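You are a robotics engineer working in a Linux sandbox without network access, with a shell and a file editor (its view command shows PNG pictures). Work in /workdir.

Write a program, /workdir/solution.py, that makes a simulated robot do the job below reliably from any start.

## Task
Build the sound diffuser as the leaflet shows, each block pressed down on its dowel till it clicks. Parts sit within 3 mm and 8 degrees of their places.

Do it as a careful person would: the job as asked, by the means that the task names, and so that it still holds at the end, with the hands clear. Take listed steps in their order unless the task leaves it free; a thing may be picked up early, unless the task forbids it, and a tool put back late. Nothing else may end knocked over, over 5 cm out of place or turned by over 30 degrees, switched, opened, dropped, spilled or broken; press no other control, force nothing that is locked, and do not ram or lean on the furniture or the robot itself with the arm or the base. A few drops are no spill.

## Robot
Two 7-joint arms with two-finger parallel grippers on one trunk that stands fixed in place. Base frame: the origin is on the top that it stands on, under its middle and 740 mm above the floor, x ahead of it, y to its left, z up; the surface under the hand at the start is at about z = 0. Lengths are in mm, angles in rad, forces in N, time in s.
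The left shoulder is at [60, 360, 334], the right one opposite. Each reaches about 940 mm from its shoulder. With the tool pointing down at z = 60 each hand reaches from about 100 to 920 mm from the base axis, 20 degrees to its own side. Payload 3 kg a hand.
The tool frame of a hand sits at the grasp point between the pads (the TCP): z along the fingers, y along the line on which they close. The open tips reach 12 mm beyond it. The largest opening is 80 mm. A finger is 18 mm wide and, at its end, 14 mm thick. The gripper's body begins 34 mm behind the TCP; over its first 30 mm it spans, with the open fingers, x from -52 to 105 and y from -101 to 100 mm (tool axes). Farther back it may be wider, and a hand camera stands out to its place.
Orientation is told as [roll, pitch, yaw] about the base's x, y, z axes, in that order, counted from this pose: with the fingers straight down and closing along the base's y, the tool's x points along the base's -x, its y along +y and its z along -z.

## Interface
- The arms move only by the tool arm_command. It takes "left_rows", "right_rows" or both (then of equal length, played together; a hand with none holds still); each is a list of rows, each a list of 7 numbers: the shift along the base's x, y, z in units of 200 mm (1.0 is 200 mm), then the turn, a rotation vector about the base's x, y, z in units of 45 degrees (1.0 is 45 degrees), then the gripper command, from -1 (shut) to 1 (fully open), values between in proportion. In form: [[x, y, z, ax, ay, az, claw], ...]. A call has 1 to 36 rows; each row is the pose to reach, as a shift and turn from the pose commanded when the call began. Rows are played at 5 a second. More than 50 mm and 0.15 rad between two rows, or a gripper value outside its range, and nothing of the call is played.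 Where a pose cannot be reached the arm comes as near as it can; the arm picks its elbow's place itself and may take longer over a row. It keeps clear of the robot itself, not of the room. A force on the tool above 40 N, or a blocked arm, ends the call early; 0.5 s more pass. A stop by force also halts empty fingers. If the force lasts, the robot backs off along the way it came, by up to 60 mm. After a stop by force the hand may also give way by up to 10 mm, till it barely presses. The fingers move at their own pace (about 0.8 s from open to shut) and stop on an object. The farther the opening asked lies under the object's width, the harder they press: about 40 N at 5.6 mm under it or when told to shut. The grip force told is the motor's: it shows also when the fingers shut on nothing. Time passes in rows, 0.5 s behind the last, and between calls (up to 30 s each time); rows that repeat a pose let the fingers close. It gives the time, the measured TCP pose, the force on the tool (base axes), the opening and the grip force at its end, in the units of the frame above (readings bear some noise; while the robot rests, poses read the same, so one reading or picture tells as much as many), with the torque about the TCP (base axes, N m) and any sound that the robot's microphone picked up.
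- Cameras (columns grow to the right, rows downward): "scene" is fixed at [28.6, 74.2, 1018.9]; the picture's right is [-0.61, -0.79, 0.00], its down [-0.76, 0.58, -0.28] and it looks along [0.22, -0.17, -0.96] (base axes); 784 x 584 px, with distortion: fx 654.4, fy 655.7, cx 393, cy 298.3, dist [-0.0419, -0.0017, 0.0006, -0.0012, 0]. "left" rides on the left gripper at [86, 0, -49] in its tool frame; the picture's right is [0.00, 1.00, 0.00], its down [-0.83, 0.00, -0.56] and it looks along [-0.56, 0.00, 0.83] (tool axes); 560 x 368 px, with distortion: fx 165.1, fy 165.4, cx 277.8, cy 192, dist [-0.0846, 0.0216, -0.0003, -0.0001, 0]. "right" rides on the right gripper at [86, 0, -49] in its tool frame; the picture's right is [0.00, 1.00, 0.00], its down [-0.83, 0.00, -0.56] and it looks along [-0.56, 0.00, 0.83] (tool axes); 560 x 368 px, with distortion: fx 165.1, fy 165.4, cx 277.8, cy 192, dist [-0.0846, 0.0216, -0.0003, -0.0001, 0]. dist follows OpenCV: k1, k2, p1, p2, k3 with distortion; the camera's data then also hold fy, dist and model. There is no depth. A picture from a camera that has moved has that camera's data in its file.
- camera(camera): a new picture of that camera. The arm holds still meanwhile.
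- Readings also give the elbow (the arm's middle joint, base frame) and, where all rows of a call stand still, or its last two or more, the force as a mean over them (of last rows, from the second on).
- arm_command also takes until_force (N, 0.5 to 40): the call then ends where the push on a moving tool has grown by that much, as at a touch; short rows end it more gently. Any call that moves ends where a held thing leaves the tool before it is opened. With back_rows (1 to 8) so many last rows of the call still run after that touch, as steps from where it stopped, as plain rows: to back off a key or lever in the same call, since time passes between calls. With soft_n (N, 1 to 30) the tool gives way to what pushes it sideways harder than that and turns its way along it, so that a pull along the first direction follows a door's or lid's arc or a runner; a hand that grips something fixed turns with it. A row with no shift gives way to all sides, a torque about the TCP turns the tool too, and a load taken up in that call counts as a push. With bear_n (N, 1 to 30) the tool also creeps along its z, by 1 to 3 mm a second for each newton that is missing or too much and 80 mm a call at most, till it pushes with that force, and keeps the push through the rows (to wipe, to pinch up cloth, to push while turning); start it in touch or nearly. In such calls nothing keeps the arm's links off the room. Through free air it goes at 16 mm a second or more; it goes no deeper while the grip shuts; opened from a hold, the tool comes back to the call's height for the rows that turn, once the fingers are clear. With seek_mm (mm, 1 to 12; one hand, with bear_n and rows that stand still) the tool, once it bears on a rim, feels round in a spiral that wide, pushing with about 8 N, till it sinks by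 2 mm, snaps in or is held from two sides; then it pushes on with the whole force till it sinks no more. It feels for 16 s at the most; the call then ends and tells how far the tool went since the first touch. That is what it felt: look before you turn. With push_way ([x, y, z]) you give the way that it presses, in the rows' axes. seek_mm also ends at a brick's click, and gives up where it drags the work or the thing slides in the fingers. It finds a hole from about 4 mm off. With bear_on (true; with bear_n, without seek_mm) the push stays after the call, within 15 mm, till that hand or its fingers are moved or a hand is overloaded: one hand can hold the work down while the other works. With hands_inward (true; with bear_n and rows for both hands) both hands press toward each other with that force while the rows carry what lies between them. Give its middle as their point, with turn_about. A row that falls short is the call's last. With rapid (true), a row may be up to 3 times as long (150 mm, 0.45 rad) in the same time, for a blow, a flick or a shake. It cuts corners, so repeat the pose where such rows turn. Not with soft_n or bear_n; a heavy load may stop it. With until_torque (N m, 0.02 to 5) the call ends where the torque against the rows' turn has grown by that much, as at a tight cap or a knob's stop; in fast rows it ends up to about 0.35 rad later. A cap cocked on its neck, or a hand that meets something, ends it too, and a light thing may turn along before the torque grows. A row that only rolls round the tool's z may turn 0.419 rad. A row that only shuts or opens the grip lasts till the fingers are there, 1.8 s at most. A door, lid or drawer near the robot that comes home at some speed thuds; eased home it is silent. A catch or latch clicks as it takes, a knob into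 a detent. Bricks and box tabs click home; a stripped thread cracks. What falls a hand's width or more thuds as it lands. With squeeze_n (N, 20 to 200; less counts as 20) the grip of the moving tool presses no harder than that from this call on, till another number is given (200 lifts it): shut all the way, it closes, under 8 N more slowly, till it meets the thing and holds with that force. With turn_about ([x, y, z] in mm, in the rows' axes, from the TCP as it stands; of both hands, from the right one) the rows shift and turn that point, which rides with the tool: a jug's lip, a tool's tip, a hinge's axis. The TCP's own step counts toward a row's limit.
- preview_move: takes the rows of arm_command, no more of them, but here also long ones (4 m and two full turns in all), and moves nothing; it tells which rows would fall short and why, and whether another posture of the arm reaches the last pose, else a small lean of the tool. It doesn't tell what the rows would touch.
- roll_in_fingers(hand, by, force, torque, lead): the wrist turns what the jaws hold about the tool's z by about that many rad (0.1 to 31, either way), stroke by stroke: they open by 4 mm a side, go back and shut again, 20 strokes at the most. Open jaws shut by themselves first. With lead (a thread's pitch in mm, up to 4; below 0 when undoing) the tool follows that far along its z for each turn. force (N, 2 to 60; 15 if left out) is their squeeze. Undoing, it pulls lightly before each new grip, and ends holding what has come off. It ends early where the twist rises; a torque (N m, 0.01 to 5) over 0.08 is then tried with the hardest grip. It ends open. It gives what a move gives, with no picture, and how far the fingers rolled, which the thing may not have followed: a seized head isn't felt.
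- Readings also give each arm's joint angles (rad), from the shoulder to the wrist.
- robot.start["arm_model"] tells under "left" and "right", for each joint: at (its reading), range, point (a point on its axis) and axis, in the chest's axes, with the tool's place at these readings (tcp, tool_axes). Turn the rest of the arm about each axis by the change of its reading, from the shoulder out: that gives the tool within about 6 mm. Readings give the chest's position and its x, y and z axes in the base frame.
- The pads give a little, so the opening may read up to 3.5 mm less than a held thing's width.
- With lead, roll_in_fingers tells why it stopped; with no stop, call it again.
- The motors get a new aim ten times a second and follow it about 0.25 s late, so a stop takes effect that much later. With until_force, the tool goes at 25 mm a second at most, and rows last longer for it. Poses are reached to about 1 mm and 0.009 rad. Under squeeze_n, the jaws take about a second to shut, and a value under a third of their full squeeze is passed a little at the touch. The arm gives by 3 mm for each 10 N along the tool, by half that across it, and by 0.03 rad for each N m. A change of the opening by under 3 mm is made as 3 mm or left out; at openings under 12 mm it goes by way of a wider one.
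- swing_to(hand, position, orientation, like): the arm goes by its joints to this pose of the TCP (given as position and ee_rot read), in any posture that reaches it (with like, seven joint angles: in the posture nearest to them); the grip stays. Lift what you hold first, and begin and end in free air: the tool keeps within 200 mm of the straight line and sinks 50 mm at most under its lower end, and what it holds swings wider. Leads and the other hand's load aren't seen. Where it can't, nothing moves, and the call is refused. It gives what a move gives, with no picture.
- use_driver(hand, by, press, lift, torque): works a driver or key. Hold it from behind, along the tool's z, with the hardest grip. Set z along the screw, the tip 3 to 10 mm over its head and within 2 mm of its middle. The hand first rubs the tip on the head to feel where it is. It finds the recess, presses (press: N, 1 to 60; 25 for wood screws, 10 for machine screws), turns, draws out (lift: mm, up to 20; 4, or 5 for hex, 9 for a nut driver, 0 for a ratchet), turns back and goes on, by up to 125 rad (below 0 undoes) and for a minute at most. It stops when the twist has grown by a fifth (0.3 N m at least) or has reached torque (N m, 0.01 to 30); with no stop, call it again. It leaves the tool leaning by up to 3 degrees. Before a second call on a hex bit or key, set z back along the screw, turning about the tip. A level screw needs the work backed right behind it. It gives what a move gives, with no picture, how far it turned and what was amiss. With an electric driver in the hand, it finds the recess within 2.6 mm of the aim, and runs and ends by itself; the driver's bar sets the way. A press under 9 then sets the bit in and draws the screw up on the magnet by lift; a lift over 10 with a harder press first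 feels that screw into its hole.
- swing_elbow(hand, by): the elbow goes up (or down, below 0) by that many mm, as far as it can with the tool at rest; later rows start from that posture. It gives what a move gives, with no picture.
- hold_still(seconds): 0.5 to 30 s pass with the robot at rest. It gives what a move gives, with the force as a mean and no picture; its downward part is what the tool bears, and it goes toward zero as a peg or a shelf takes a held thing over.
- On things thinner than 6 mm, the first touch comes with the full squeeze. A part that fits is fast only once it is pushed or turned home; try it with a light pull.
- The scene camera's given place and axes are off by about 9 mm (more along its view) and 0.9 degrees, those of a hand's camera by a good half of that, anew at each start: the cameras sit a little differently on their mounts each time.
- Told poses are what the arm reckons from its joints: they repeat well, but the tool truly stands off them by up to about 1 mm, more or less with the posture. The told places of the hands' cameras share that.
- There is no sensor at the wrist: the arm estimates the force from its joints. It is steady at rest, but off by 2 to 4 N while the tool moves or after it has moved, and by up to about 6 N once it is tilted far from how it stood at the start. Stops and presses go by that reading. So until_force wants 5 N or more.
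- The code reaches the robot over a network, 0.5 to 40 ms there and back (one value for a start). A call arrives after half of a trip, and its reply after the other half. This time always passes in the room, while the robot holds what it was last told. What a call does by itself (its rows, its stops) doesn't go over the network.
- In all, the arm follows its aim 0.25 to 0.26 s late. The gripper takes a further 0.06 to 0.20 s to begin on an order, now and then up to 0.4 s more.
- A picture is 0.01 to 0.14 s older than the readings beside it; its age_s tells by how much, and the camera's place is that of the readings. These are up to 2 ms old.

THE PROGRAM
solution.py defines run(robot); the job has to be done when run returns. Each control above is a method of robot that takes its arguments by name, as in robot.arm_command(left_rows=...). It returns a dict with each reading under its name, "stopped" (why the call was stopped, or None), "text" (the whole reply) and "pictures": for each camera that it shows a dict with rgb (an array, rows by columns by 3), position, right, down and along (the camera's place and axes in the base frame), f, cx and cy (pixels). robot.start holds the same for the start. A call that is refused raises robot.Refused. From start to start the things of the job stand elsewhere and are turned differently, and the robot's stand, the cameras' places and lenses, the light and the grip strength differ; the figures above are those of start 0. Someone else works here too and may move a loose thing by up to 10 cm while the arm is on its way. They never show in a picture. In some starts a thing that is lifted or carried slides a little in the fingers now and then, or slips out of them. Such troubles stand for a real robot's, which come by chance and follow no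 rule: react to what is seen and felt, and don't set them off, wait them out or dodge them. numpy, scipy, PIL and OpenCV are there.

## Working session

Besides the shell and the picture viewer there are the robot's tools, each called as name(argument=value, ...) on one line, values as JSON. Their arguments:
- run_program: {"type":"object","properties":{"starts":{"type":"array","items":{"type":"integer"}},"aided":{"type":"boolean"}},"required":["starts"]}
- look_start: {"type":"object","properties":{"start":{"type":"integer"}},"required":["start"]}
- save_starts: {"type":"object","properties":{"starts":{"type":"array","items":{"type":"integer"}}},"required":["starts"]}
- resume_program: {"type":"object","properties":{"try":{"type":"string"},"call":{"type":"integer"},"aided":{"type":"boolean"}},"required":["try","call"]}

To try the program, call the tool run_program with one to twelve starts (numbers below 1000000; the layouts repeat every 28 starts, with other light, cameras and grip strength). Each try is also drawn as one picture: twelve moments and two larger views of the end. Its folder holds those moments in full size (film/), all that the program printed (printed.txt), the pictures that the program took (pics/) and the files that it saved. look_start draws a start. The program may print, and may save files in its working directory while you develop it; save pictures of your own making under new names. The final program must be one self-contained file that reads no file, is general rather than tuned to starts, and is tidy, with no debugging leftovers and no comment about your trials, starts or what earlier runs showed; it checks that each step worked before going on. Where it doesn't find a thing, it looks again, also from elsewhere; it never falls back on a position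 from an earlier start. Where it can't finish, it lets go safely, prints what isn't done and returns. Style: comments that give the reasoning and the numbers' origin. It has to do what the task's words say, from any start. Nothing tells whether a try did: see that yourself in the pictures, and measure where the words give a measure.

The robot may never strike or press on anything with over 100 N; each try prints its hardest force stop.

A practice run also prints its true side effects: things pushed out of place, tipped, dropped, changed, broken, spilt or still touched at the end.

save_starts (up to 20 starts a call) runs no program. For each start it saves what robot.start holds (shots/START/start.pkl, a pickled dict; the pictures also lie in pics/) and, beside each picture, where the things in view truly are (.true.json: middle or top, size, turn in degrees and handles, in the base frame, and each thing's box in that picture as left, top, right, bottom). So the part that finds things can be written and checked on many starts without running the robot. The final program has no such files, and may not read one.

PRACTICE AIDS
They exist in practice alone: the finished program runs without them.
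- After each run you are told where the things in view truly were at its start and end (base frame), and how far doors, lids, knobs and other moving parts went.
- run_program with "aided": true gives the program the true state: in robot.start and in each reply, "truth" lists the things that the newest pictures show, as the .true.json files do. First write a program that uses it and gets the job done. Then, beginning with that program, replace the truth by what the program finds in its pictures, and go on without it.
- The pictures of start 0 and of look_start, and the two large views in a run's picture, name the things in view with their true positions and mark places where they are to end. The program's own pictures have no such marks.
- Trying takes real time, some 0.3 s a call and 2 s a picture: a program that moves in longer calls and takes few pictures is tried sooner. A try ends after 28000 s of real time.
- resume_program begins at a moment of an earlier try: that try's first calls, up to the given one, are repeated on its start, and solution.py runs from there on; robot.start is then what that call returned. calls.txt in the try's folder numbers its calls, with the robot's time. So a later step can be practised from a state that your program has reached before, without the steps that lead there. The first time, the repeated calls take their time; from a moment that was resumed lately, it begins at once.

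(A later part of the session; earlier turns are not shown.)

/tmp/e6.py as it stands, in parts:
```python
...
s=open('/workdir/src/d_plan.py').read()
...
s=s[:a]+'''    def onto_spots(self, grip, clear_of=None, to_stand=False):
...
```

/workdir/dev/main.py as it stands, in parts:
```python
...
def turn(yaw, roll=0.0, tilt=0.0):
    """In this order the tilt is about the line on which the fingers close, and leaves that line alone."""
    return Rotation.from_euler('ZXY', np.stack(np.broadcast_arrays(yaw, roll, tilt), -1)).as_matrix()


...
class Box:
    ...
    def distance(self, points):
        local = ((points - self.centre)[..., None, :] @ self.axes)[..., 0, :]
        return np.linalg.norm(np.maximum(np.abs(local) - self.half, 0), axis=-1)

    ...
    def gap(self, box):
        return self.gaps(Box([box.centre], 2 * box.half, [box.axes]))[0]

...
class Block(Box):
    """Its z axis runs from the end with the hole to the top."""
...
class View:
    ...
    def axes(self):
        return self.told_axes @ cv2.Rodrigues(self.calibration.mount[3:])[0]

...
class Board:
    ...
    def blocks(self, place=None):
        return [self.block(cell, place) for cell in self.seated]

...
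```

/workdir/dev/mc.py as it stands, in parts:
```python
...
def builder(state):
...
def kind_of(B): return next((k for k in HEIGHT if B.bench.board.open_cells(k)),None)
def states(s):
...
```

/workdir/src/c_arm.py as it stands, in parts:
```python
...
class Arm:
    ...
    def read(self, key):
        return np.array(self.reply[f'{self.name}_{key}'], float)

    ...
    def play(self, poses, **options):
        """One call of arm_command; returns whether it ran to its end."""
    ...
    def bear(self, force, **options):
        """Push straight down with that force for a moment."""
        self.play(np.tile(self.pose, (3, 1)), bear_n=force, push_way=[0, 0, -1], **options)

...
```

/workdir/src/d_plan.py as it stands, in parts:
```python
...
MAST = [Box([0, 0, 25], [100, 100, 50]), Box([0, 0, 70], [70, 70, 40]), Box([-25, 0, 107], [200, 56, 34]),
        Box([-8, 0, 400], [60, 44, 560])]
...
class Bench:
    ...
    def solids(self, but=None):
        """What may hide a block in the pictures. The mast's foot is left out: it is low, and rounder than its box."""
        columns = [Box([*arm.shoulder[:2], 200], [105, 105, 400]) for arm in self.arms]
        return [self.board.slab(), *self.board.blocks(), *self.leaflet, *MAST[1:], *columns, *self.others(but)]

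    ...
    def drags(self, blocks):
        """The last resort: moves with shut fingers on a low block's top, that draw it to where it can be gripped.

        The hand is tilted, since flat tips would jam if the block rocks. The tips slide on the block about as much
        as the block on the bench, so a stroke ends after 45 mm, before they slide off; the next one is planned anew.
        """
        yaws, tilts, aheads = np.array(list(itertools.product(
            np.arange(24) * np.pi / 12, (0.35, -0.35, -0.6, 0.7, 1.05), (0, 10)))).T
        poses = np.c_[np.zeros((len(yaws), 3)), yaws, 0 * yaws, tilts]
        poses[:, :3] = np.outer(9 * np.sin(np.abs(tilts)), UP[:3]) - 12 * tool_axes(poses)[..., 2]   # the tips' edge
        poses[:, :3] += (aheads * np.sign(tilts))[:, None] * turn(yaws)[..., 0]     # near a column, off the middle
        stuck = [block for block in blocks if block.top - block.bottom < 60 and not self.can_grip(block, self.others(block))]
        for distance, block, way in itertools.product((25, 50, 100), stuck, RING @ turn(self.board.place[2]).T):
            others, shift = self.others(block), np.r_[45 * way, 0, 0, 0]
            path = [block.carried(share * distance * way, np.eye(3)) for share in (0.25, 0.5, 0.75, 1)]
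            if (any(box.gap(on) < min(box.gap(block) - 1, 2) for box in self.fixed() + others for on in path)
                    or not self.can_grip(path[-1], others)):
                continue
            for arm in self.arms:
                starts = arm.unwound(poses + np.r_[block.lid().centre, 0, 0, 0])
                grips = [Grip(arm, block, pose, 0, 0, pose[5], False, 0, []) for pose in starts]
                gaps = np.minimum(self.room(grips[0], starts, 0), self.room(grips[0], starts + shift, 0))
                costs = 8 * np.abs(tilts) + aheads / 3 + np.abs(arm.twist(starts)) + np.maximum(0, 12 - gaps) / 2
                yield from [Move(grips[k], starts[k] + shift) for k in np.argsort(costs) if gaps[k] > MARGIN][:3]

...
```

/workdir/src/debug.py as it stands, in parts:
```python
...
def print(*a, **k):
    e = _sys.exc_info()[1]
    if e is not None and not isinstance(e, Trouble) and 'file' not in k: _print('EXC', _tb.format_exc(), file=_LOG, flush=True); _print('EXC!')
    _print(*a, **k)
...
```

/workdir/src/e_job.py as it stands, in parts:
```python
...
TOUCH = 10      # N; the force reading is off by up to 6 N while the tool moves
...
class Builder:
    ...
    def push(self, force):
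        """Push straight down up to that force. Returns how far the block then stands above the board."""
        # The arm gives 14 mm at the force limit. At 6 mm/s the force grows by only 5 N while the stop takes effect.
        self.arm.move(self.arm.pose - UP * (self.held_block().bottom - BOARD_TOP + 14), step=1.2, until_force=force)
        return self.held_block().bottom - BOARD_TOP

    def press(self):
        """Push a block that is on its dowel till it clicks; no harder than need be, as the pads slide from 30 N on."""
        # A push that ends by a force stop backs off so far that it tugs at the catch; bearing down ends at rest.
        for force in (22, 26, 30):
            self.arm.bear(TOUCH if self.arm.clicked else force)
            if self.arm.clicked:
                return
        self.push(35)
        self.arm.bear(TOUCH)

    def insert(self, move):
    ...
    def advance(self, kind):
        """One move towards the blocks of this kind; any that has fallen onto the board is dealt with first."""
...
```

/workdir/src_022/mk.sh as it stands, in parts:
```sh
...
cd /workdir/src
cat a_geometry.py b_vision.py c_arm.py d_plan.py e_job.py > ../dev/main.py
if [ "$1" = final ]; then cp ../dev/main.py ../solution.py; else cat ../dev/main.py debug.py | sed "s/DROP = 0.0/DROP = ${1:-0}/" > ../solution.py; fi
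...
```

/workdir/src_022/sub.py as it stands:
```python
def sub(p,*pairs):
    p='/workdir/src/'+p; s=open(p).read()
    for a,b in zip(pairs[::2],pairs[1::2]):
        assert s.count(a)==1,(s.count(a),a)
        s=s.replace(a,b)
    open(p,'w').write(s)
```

```bash
cd /workdir; for f in runs/02[2-5]*/trace.txt; do grep -m1 STOCK $f | python -c "
import sys,re
l=sys.stdin.read(); s=sorted((float(b),a) for a,b in re.findall(r'(\w\([-\d,]+\))[LU]?([\d.]+)/',l)); print('$f'[5:-10],l.split(']')[1].split()[0],s[:3])"; done; grep -n -m12 "PREVIEW\|pic " runs/025_start43/trace.txt | cut -c1-200
```

```text
022_start36 14 [(0.55, 'd(360,120,53)'), (0.6, 'd(359,270,53)'), (0.6, 'r(285,-399,40)')]
022_start40 14 [(0.57, 'd(373,125,54)'), (0.59, 'd(374,200,54)'), (0.63, 'd(359,-401,53)')]
022_start42 14 [(0.62, 'd(360,-401,52)'), (0.67, 'd(360,269,54)'), (0.67, 'p(209,-250,15)')]
022_start43 14 [(0.54, 'd(361,-400,53)'), (0.57, 'd(375,137,53)'), (0.57, 'p(211,-250,15)')]
022_start44 14 [(0.56, 'd(359,120,53)'), (0.61, 'd(359,195,54)'), (0.62, 'd(359,269,54)')]
022_start45 14 [(0.54, 'd(360,-400,52)'), (0.6, 'd(360,270,53)'), (0.61, 'p(224,175,15)')]
022_start46 14 [(0.55, 'd(360,-401,52)'), (0.57, 'p(209,-251,15)'), (0.59, 'd(360,268,53)')]
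022_start48 14 [(0.56, 'd(360,119,51)'), (0.6, 'd(360,194,54)'), (0.62, 'd(360,-401,53)')]
022_start51 14 [(0.53, 'r(285,-400,41)'), (0.55, 'h(210,-400,29)'), (0.55, 'p(210,-251,15)')]
022_start52 14 [(0.61, 'd(360,-399,54)'), (0.65, 'd(360,270,53)'), (0.66, 'r(284,-400,41)')]
022_start54 14 [(0.54, 'd(360,-401,51)'), (0.59, 'd(359,120,53)'), (0.6, 'r(284,-400,41)')]
022_start55 14 [(0.58, 'p(210,-250,15)'), (0.6, 'd(360,-400,54)'), (0.61, 'r(285,-401,41)')]
023_start51 14 [(0.51, 'h(286,269,28)'), (0.52, 'd(361,269,53)'), (0.53, 'h(64,92,20)')]
023_start57 14 [(0.62, 'd(359,119,54)'), (0.62, 'd(359,268,54)'), (0.62, 'd(360,-401,52)')]
023_start58 14 [(0.6, 'd(360,371,52)'), (0.64, 'p(209,-149,14)'), (0.67, 'p(209,-224,16)')]
024_start43 14 [(0.55, 'd(361,-400,53)'), (0.57, 'p(211,-250,15)'), (0.58, 'd(344,284,54)')]
024_start51 14 [(0.51, 'd(361,-400,53)'), (0.53, 'p(210,-250,16)'), (0.53, 'r(285,-401,40)')]
024_start59 14 [(0.56, 'd(360,-400,52)'), (0.59, 'd(360,269,54)'), (0.6, 'd(360,120,53)')]
024_start60 14 [(0.54, 'd(365,272,54)'), (0.55, 'd(369,123,53)'), (0.58, 'd(367,197,53)')]
025_start43 41 [(0.48, 'd(361,-399,54)'), (0.57, 'd(361,-325,54)'), (0.61, 'd(343,284,54)')]
3:   pic 0 look_from_any
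5:   pic 1 look_from_any
7:   pic 2 look_from_any
9:   pic 3 look_from_any
11:   pic 4 look_from_any
13:   pic 5 look_from_any
15:   pic 6 look_from_any
20:   pic 7 look_from_any
22:   pic 8 look_from_any
24:   pic 9 look_from_any
26:   pic 10 look_from_any
28:   pic 11 look_from_any
```

```bash
cd /workdir/src; python - <<'E'
from sub import sub
sub('d_plan.py', "(0.35, -0.35, -0.6, 0.7, 1.05), (0, 10)))).T", "(0.35, -0.35, -0.6, 0.7, 1.05), (0, 7)))).T",
"8 * np.abs(tilts) + aheads / 3 +", "8 * np.abs(tilts) + aheads +")
sub('c_arm.py', '''"""Push straight down with that force for a moment."""
        self.play(np.tile(self.pose, (3, 1)), bear_n''', '''"""Push straight down till the force is that great; the push stays."""
        self.play(np.tile(self.pose, (4, 1)), bear_n''')
sub('e_job.py',
"""        # A push that ends by a force stop backs off so far that it tugs at the catch; bearing down ends at rest.
        for force in (22, 26, 30):
            self.arm.bear(TOUCH if self.arm.clicked else force)
            if self.arm.clicked:
                return
        self.push(35)
        self.arm.bear(TOUCH)
""",
"""        # After a force stop the hand backs off so far that it can tug the catch open again. So it bears down
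        # instead, as far as that goes, and in the end keeps a light push on the block while the fingers open.
        for force in (21, 25, 30):
            if not self.arm.clicked:
                self.arm.bear(force)
        if not self.arm.clicked:
            self.push(TOUCH)
        self.arm.bear(5)
""")
E
./mk.sh; cd ../dev; cat > mc2.py <<'E'
from mc import *
for s in map(int,sys.argv[1:]):
  for seed in range(3):
    S=states(s); rng=np.random.default_rng([s,seed]); B=builder(S[rng.integers(min(len(S),12))]); b=B.bench; kind=kind_of(B)
    blk=rng.choice([x for x in b.blocks if x.kind==kind]); b.blocks.remove(blk)
    while True:
        tilt=rng.choice([0,np.pi/2,np.pi],p=[.45,.3,.25] if kind=='pale' else [.15,.75,.1]); sg=rng.choice([-1,1]); a=rng.uniform(-1.7,-.2)*sg; r=rng.uniform(108,140)
        xy=np.array([60+r*np.cos(a),360*sg+r*np.sin(a)]); n=Block(kind,[*xy,0],turn(rng.uniform(0,6.3),0,tilt),sure=2); n.centre[2]=-n.bottom
        if all(o.gap(n)>0 for o in b.solids()+MAST) and n.distance(np.array([60,360*sg,10]))>85: break
    b.blocks.append(n); B.track=n; t=time.time(); res='ok'
    while B.track is not None:
        if len(B.txt)>14: res='LOOP'; break
        try: B.advance(kind_of(B))
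        except Trouble as e:
            if str(e)!='drag': res='STUCK' ; break
    print(s,seed,res,n.kind,n.centre.round(),'r%d'%r,'ULD'[int(round(1-n.axes[2,2]))],'%ds'%(time.time()-t),*B.txt,flush=True)
E
ls ../data | grep states | tr '\n' ' '; (timeout 500 python mc2.py 0 2 4 6 > ../tmp/m1.txt 2>&1 &  timeout 500 python mc2.py 1 3 5 7 > ../tmp/m2.txt 2>&1; wait); cat ../tmp/m1.txt ../tmp/m2.txt | cut -c1-220
```

```text
states0.pkl states1.pkl states3.pkl states4.pkl states5.pkl states6.pkl 0 0 ok honey [  46. -227.   19.] r134 L 14s Lh(46,-226)-30>(318,-151^)-30L Lh(318,-151)-30>(80,160)60 Rh(80,160)0
0 1 ok honey [ 166. -331.   19.] r109 L 50s Rh(130,97)0>(524,-368)0L Rh(524,-368)-30>(524,-368)60 Rh(524,-368)0 Rh(285,269)0 Rh(285,194)15 Lr(284,-401)0>(548,316)0 Lh(209,-400)-15 DRAGl[ 2. 45.]-0.60 Rh(167,-286)55>(212,
0 2 ok honey [112. 248.  25.] r123 U 4s Rh(112,248)-35>(128,172)-35 Rh(128,172)0
STUCK
2 19 Rr(285,220)0>(464,304)0
2 0 ok red [  61. -233.   19.] r127 L 17s Lr(61,-232)-30>(312,119^)-30L Lr(312,119)50>(548,364)-40 Lr(464,304)0 Lr(360,-149)0 Lr(285,-224)0 Lr(548,364)-15
2 1 ok pale [ 85. 223.  12.] r138 D 14s Rh(210,220)0>(464,304)0 Rp(84,223)-30>(274,-37^)60L Rp(274,-37)-40>(463,-308)50 Rp(463,-308)0
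2 2 ok honey [154. 270.  19.] r129 L 14s Rh(153,269)-30>(512,-296)-30L Lh(512,-296)-30>(80,-152)60 Lh(80,-152)0
4 0 ok honey [ 59. 233.  19.] r127 L 20s Rh(58,232)-35>(226,-77^)-35L Rh(226,-77)50>(128,148)-40 Rh(128,148)0
4 1 ok pale [ 70. 250.  12.] r109 U 13s DRAGr[45.  1.]-0.60 DRAGr[45.  1.]-0.60 Rp(159,252)-30>(128,172)-30 Rp(128,172)0
4 2 ok pale [ 73. 230.  19.] r130 L 4s DRAGr[45.  1.]-0.60 Rp(118,230)-35>(464,-296)55 Rp(464,-296)0
6 0 ok pale [109. 251.  12.] r119 U 4s DRAGr[45.  1.]-0.60 Rp(154,252)45>(104,-164)45 Lp(104,-164)0
6 1 ok pale [ 145. -273.   19.] r122 L 53s Rp(130,236)45>(104,-164)45 Rp(81,149)0 Lp(145,-272)-30>(259,-1^)-30L Lp(259,-1)-40>(512,172)50 Lp(512,172)0
6 2 ok pale [ 87. 229.  12.] r133 U 3s Lp(86,229)50>(464,280)50 Lp(464,280)0
1 0 ok pale [ 72. 222.  13.] r138 D 6s Rp(72,222)-30>(305,-150^)60L Rp(305,-150)-40>(200,124)50 Rp(200,124)0
1 1 ok honey [ 74. 227.  19.] r133 L 39s Rh(40,149)-30>(200,124)60 Rh(74,227)-30>(305,-150^)-30L Rh(305,-150)-30>(548,-380)60 Rh(200,124)0 Rh(285,270)-15 Lh(285,-250)0 Rh(548,-380)0
1 2 ok honey [  98. -231.   19.] r134 L 20s Rh(97,-231)55>(548,-380)-35 Rh(128,160)0 Lh(285,-250)0 Rh(548,-380)0
3 0 ok honey [ 135. -278.   19.] r111 L 24s Lh(285,-250)0 Rh(285,269)-15 Lr(285,-401)0>(548,280)0 Lh(209,-401)-15 DRAGr[45.  2.]1.05 Rh(180,-276)50>(330,5^)50L Rh(330,5)-30>(524,-368)60 Rh(524,-368)-15
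3 1 ok honey [121. 251.  19.] r125 L 5s Rh(121,250)-30>(523,-368)60 Rh(523,-368)-15
3 2 STUCK honey [  98. -240.   25.] r126 U 65s Rh(285,269)-15 Lr(285,-401)0>(548,280)0 Lh(209,-401)-15
5 0 ok honey [ 53. 251.  19.] r109 L 36s Lh(285,-250)0 Rh(291,269)0 Rh(290,194)15 DRAGr[ 32. -32.]-0.60 Rh(85,219)-15>(464,244)-15L Lh(464,244)-30>(512,256)60 Lh(512,256)0
5 1 ok pale [171. 303.  19.] r125 L 32s Rp(117,188)0 Rp(215,193)0 DRAGr[  0. -45.]-0.60 Rp(171,257)-15>(524,196)-15L Lp(524,196)-35>(500,148)55 Lp(500,148)0
5 2 ok honey [ 63. 244.  19.] r116 L 19s Rh(291,269)-15 Lr(285,-400)0>(464,244)0 Lh(210,-400)-15 DRAGr[45.  0.]-0.60 Rh(108,244)-30>(326,16^)-30L Rh(326,16)-30>(80,136)60 Rh(80,136)-15
7 22 Lr(285,-325)0>(464,124)0 Lp(210,-325)-15>(416,-92)-15 Rd(360,194)0>(464,232)0 Lr(284,-400)0>(548,172)0
7 0 ok honey [179. 300.  19.] r133 L 15s Rh(179,299)-30>(324,3^)-30L Rh(324,3)50>(128,160)-40 Rh(128,160)-15
7 1 ok honey [  73. -239.   25.] r121 U 4s Lh(73,-238)-35>(128,160)-35 Rh(128,160)0
7 2 ok pale [ 184. -322.   12.] r129 U 13s Lr(285,-325)0>(464,124)0 Lr(284,-400)0>(464,232)0 Lh(209,-400)-15>(416,-176)-15 Lp(184,-321)-30>(416,-32)-30 Lp(416,-32)0
```

```bash
cd /workdir; ls; ls src dev; wc -l src/*.py; cat src/mk.sh
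```

```text
data
dev
pics
runs
shots
solution.py
src
src_019
src_020
src_022
start0
tmp
dev:
ac.py
b1.py
c1.py
c2.py
c3.py
c3l.py
c4.py
c5.py
c6.py
c7.py
cl.py
d1.py
d2.py
d3.py
d4.py
data.py
f1.py
g1.py
g2.py
h1.py
h2.py
h3.py
h4.py
kin.py
lp.py
main.py
mc.py
mc2.py
nc.py
o1.py
o2.py
o3.py
o4.py
o5.py
o6.py
o7.py
o8.py
p1.py
p2.py
p3.py
r1.py
s1.py
s2.py
s3.py
st.py
t1.py
t10.py
t11.py
t12.py
t2.py
t3.py
t4.py
t5.py
t6.py
t7.py
t8.py
t9.py

src:
a_geometry.py
b_vision.py
c_arm.py
d_plan.py
debug.py
e_job.py
mk.sh
sub.py
   199 src/a_geometry.py
   580 src/b_vision.py
   150 src/c_arm.py
   323 src/d_plan.py
   124 src/debug.py
   540 src/e_job.py
     6 src/sub.py
  1922 total
#!/bin/sh
cd /workdir/src
cat a_geometry.py b_vision.py c_arm.py d_plan.py e_job.py > ../dev/main.py
if [ "$1" = final ]; then cp ../dev/main.py ../solution.py; else cat ../dev/main.py debug.py | sed "s/DROP = 0.0/DROP = ${1:-0}/" > ../solution.py; fi
python -m pyflakes ../dev/main.py 2>/dev/null
python -c "import ast;ast.parse(open('/workdir/solution.py').read())"
```

```bash
cd /workdir/src; cat c_arm.py
```

```text
# ---------------------------------------------------------------------------------------- arms

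class Arm:
    """One arm: its moves in terms of poses, its camera, and what it can reach."""

    def __init__(self, robot, name):
        self.robot, self.name, self.side = robot, name, 1 if name == 'left' else -1
        self.reply, self.calibration = robot.start, Calibration()
        model = robot.start['arm_model'][name]
        chest, chest_axes = np.array(robot.start['chest position']), np.array(robot.start['chest axes']).T
        self.model_angles, self.limits = np.array(model['at']), np.array(model['range']).T
        self.pivots = np.array(model['point']) @ chest_axes.T + chest
        self.hinges = unit(np.array(model['axis']) @ chest_axes.T)
        self.tcp, self.tool = chest_axes @ model['tcp'] + chest, chest_axes @ np.array(model['tool_axes']).T
        self.shoulder = self.pivots[0]
        # The gate between work and parking place is higher than the leaflet and clear of the arm's column.
        self.gate = np.array([420, self.side * 560, 400, self.side * 0.5, 0, 0])
        self.pose = np.zeros(6)     # the pose last commanded
        self.pose = self.measured()
        self.trail = []             # the poses that it has come through since its last swing
        self.opening = 80.0         # the opening last commanded; 0 while the fingers hold a block
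        self.clicked = False        # whether a catch was heard to snap in, and not to pop out again since
        self.facing = None          # while the arm is parked, the bearing of the work that it is parked for

    def read(self, key):
        return np.array(self.reply[f'{self.name}_{key}'], float)

    def measured(self):
        angles = Rotation.from_euler('xyz', self.read('ee_rot')).as_euler('ZXY')
        return np.r_[self.read('position'), self.pose[3:] + wrap(angles - self.pose[3:])]

    def rows(self, poses):
        turns = Rotation.from_matrix(tool_axes(poses) @ tool_axes(self.pose).T).as_rotvec()
        # Beyond half a turn the shortest rotation vector jumps to the other side; keep it with the yaw instead.
        past = (turns[:, 2] * (poses[:, 3] - self.pose[3]) < 0) & (np.abs(poses[:, 3] - self.pose[3]) > 2)
        turns[past] -= 2 * np.pi * unit(turns[past])
        rows = np.c_[(poses[:, :3] - self.pose[:3]) / 200, turns / (np.pi / 4), np.full(len(poses), self.opening / 40 - 1)]
        return {f'{self.name}_rows': rows.tolist()}

    def play(self, poses, **options):
        """One call of arm_command; returns whether it ran to its end."""
        self.reply = self.robot.arm_command(**self.rows(poses), **options)
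        heard = ' '.join(line for line in self.reply['text'].splitlines() if line.startswith('heard'))
        self.clicked = (self.clicked or 'snap' in heard) and 'pop' not in heard
        stopped, at = self.reply['stopped'], self.measured()
        if not stopped and 'out of reach' not in self.reply['text'] and 'bear_n' not in options:
            self.trail += [self.pose, *poses[:-1]]
            self.pose = poses[-1]
            return True
        if stopped and "row's line" in stopped:     # the robot's aim stays on the path, level with the tool
            path = spaced([self.pose, *poses], 0.1, 0.002)
            at = path[nearest(path, at)]
        self.trail += [self.pose, *poses[:nearest(poses, at)]]
        self.pose = at
        if stopped and 'left the tool' in stopped:
            raise Trouble('a block slipped out of the fingers')
        return False

    def move(self, *waypoints, step=40.0, **options):
        """Go through the waypoints; each is repeated once, since the arm lags a row behind and would cut corners."""
        path = [self.pose] + [pose for pose in waypoints for _ in range(2)]
        poses = spaced(path[:-1], step, 0.13)
        return all(self.play(poses[first:first + 36], **options) for first in range(0, len(poses), 36))

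    def travel(self, *waypoints):
        """A move through free air. If it is stopped all the same, the hand goes back 60 mm the way it came."""
        path = np.vstack([self.pose, spaced([self.pose, *waypoints], 20, 0.06)])
        if not self.move(*waypoints):
            reason = self.reply['stopped'] or 'out of reach'
            self.move(*path[nearest(path, self.pose)::-1][:4])
            raise Trouble(f'the {self.name} hand stopped on its way ({reason})')
        # Rows count from the robot's own aim, which a stop may leave a few millimetres from the pose kept here.
        # In free air the reading shows that; half of it is taken over, as the rest may be the joints' friction.
        self.pose = (self.pose + self.measured()) / 2

    def bear(self, force, **options):
        """Push straight down till the force is that great; the push stays."""
        self.play(np.tile(self.pose, (4, 1)), bear_n=force, push_way=[0, 0, -1], **options)

    def rise(self, height):
        """Straight up to that height of the TCP; going up from anywhere is safe, as nothing overhangs."""
        if height > self.pose[2]:
            self.move(self.pose + UP * (height - self.pose[2]))

    def set_opening(self, opening):
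        self.opening = opening
        self.play(self.pose[None])

    def swing(self, angles):
        """Go by the joints to about these angles."""
        tcp, axes, _, _ = self.chain(angles[None])
        orientation = Rotation.from_matrix(axes[0] @ DOWN).as_euler('xyz')
        self.reply = self.robot.swing_to(hand=self.name, position=tcp[0].tolist(), orientation=orientation.tolist(),
                                         like=angles.tolist())
        self.pose, self.trail = self.unwound(self.measured()), []
        if self.reply['stopped']:
            raise Trouble(f'the {self.name} arm stopped in its swing ({self.reply["stopped"]})')

    def can_follow(self, waypoints):
        """The robot's own word on a path, asked for in coarse rows so that it fits into one call."""
        poses = spaced([self.pose, *waypoints], 200, 0.8)[:36]
        return self.robot.preview_move(**self.rows(poses))['text'].startswith('every row is in reach')

    def look(self):
        picture = self.robot.camera(camera=self.name)['pictures'][self.name]
        pose = self.measured()
        hand = [part.carried(pose[:3], tool_axes(pose)) for part in gripper(self.read('gripper_width'))]
        return View(picture, self.calibration, hand)

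    def chain(self, angles):
        """The tool's places and axes, and the joints' pivots and hinges, for an array of joint angles."""
        axes, origin, pivots, hinges = np.eye(3)[None], np.zeros((len(angles), 3)), [], []
        for pivot, hinge, change in zip(self.pivots, self.hinges, (angles - self.model_angles).T[..., None, None]):
            pivots.append(axes @ pivot + origin)
            hinges.append(np.broadcast_to(axes @ hinge, origin.shape))
            cross = np.cross(np.eye(3), hinge)
            axes = axes @ (np.eye(3) + np.sin(change) * cross + (1 - np.cos(change)) * cross @ cross)
            origin = pivots[-1] - axes @ pivot
        return axes @ self.tcp + origin, axes @ self.tool, np.stack(pivots, 1), np.stack(hinges, 1)

    def bearing(self, poses):
        return np.arctan2(poses[..., 1] - self.shoulder[1], poses[..., 0] - self.shoulder[0])

    def twist(self, poses):
        """How far the last joint is from the middle of its range, roughly, at these poses."""
        return poses[..., 3] - self.bearing(poses) - self.side * self.limits[:, 6].mean()

    def unwound(self, poses):
        """The same poses with the yaw counted the way that the last joint can turn."""
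        poses = np.array(poses, float)
        poses[..., 3] += wrap(self.twist(poses)) - self.twist(poses)
        return poses

    def solve(self, poses):
        """Which poses the arm reaches in its usual posture (elbow up, third joint at rest), and how."""
        wanted, bearing = tool_axes(poses), self.bearing(poses)
        angles = np.stack(np.broadcast_arrays(-self.side * bearing, 0.3, 0, 2.2, 0, 0.7,
                                              self.side * (poses[:, 3] - bearing)), 1)
        for _ in range(20):     # damped least squares, with 300 mm weighing as much as one radian
            tcp, axes, pivots, hinges = self.chain(angles)
            miss = np.c_[(poses[:, :3] - tcp) / 300, Rotation.from_matrix(wanted @ axes.transpose(0, 2, 1)).as_rotvec()]
            slopes = np.concatenate([np.cross(hinges, tcp[:, None] - pivots) / 300, hinges], 2)
            slopes[:, 2] = 0
            step = slopes @ np.linalg.solve(slopes.transpose(0, 2, 1) @ slopes + 2e-3 * np.eye(6), miss[..., None])
            step = step[..., 0] / np.maximum(1, np.abs(step).max(1) / 0.4)
            angles = np.clip(angles + step, self.limits[0] + 0.04, self.limits[1] - 0.04)
        # With the elbow nearly straight, the model's 6 mm of error decide whether a pose is in reach.
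        return (np.linalg.norm(miss, axis=1) < 4e-3) & (angles[:, 3] > 0.45), angles, pivots[:, 4]
```

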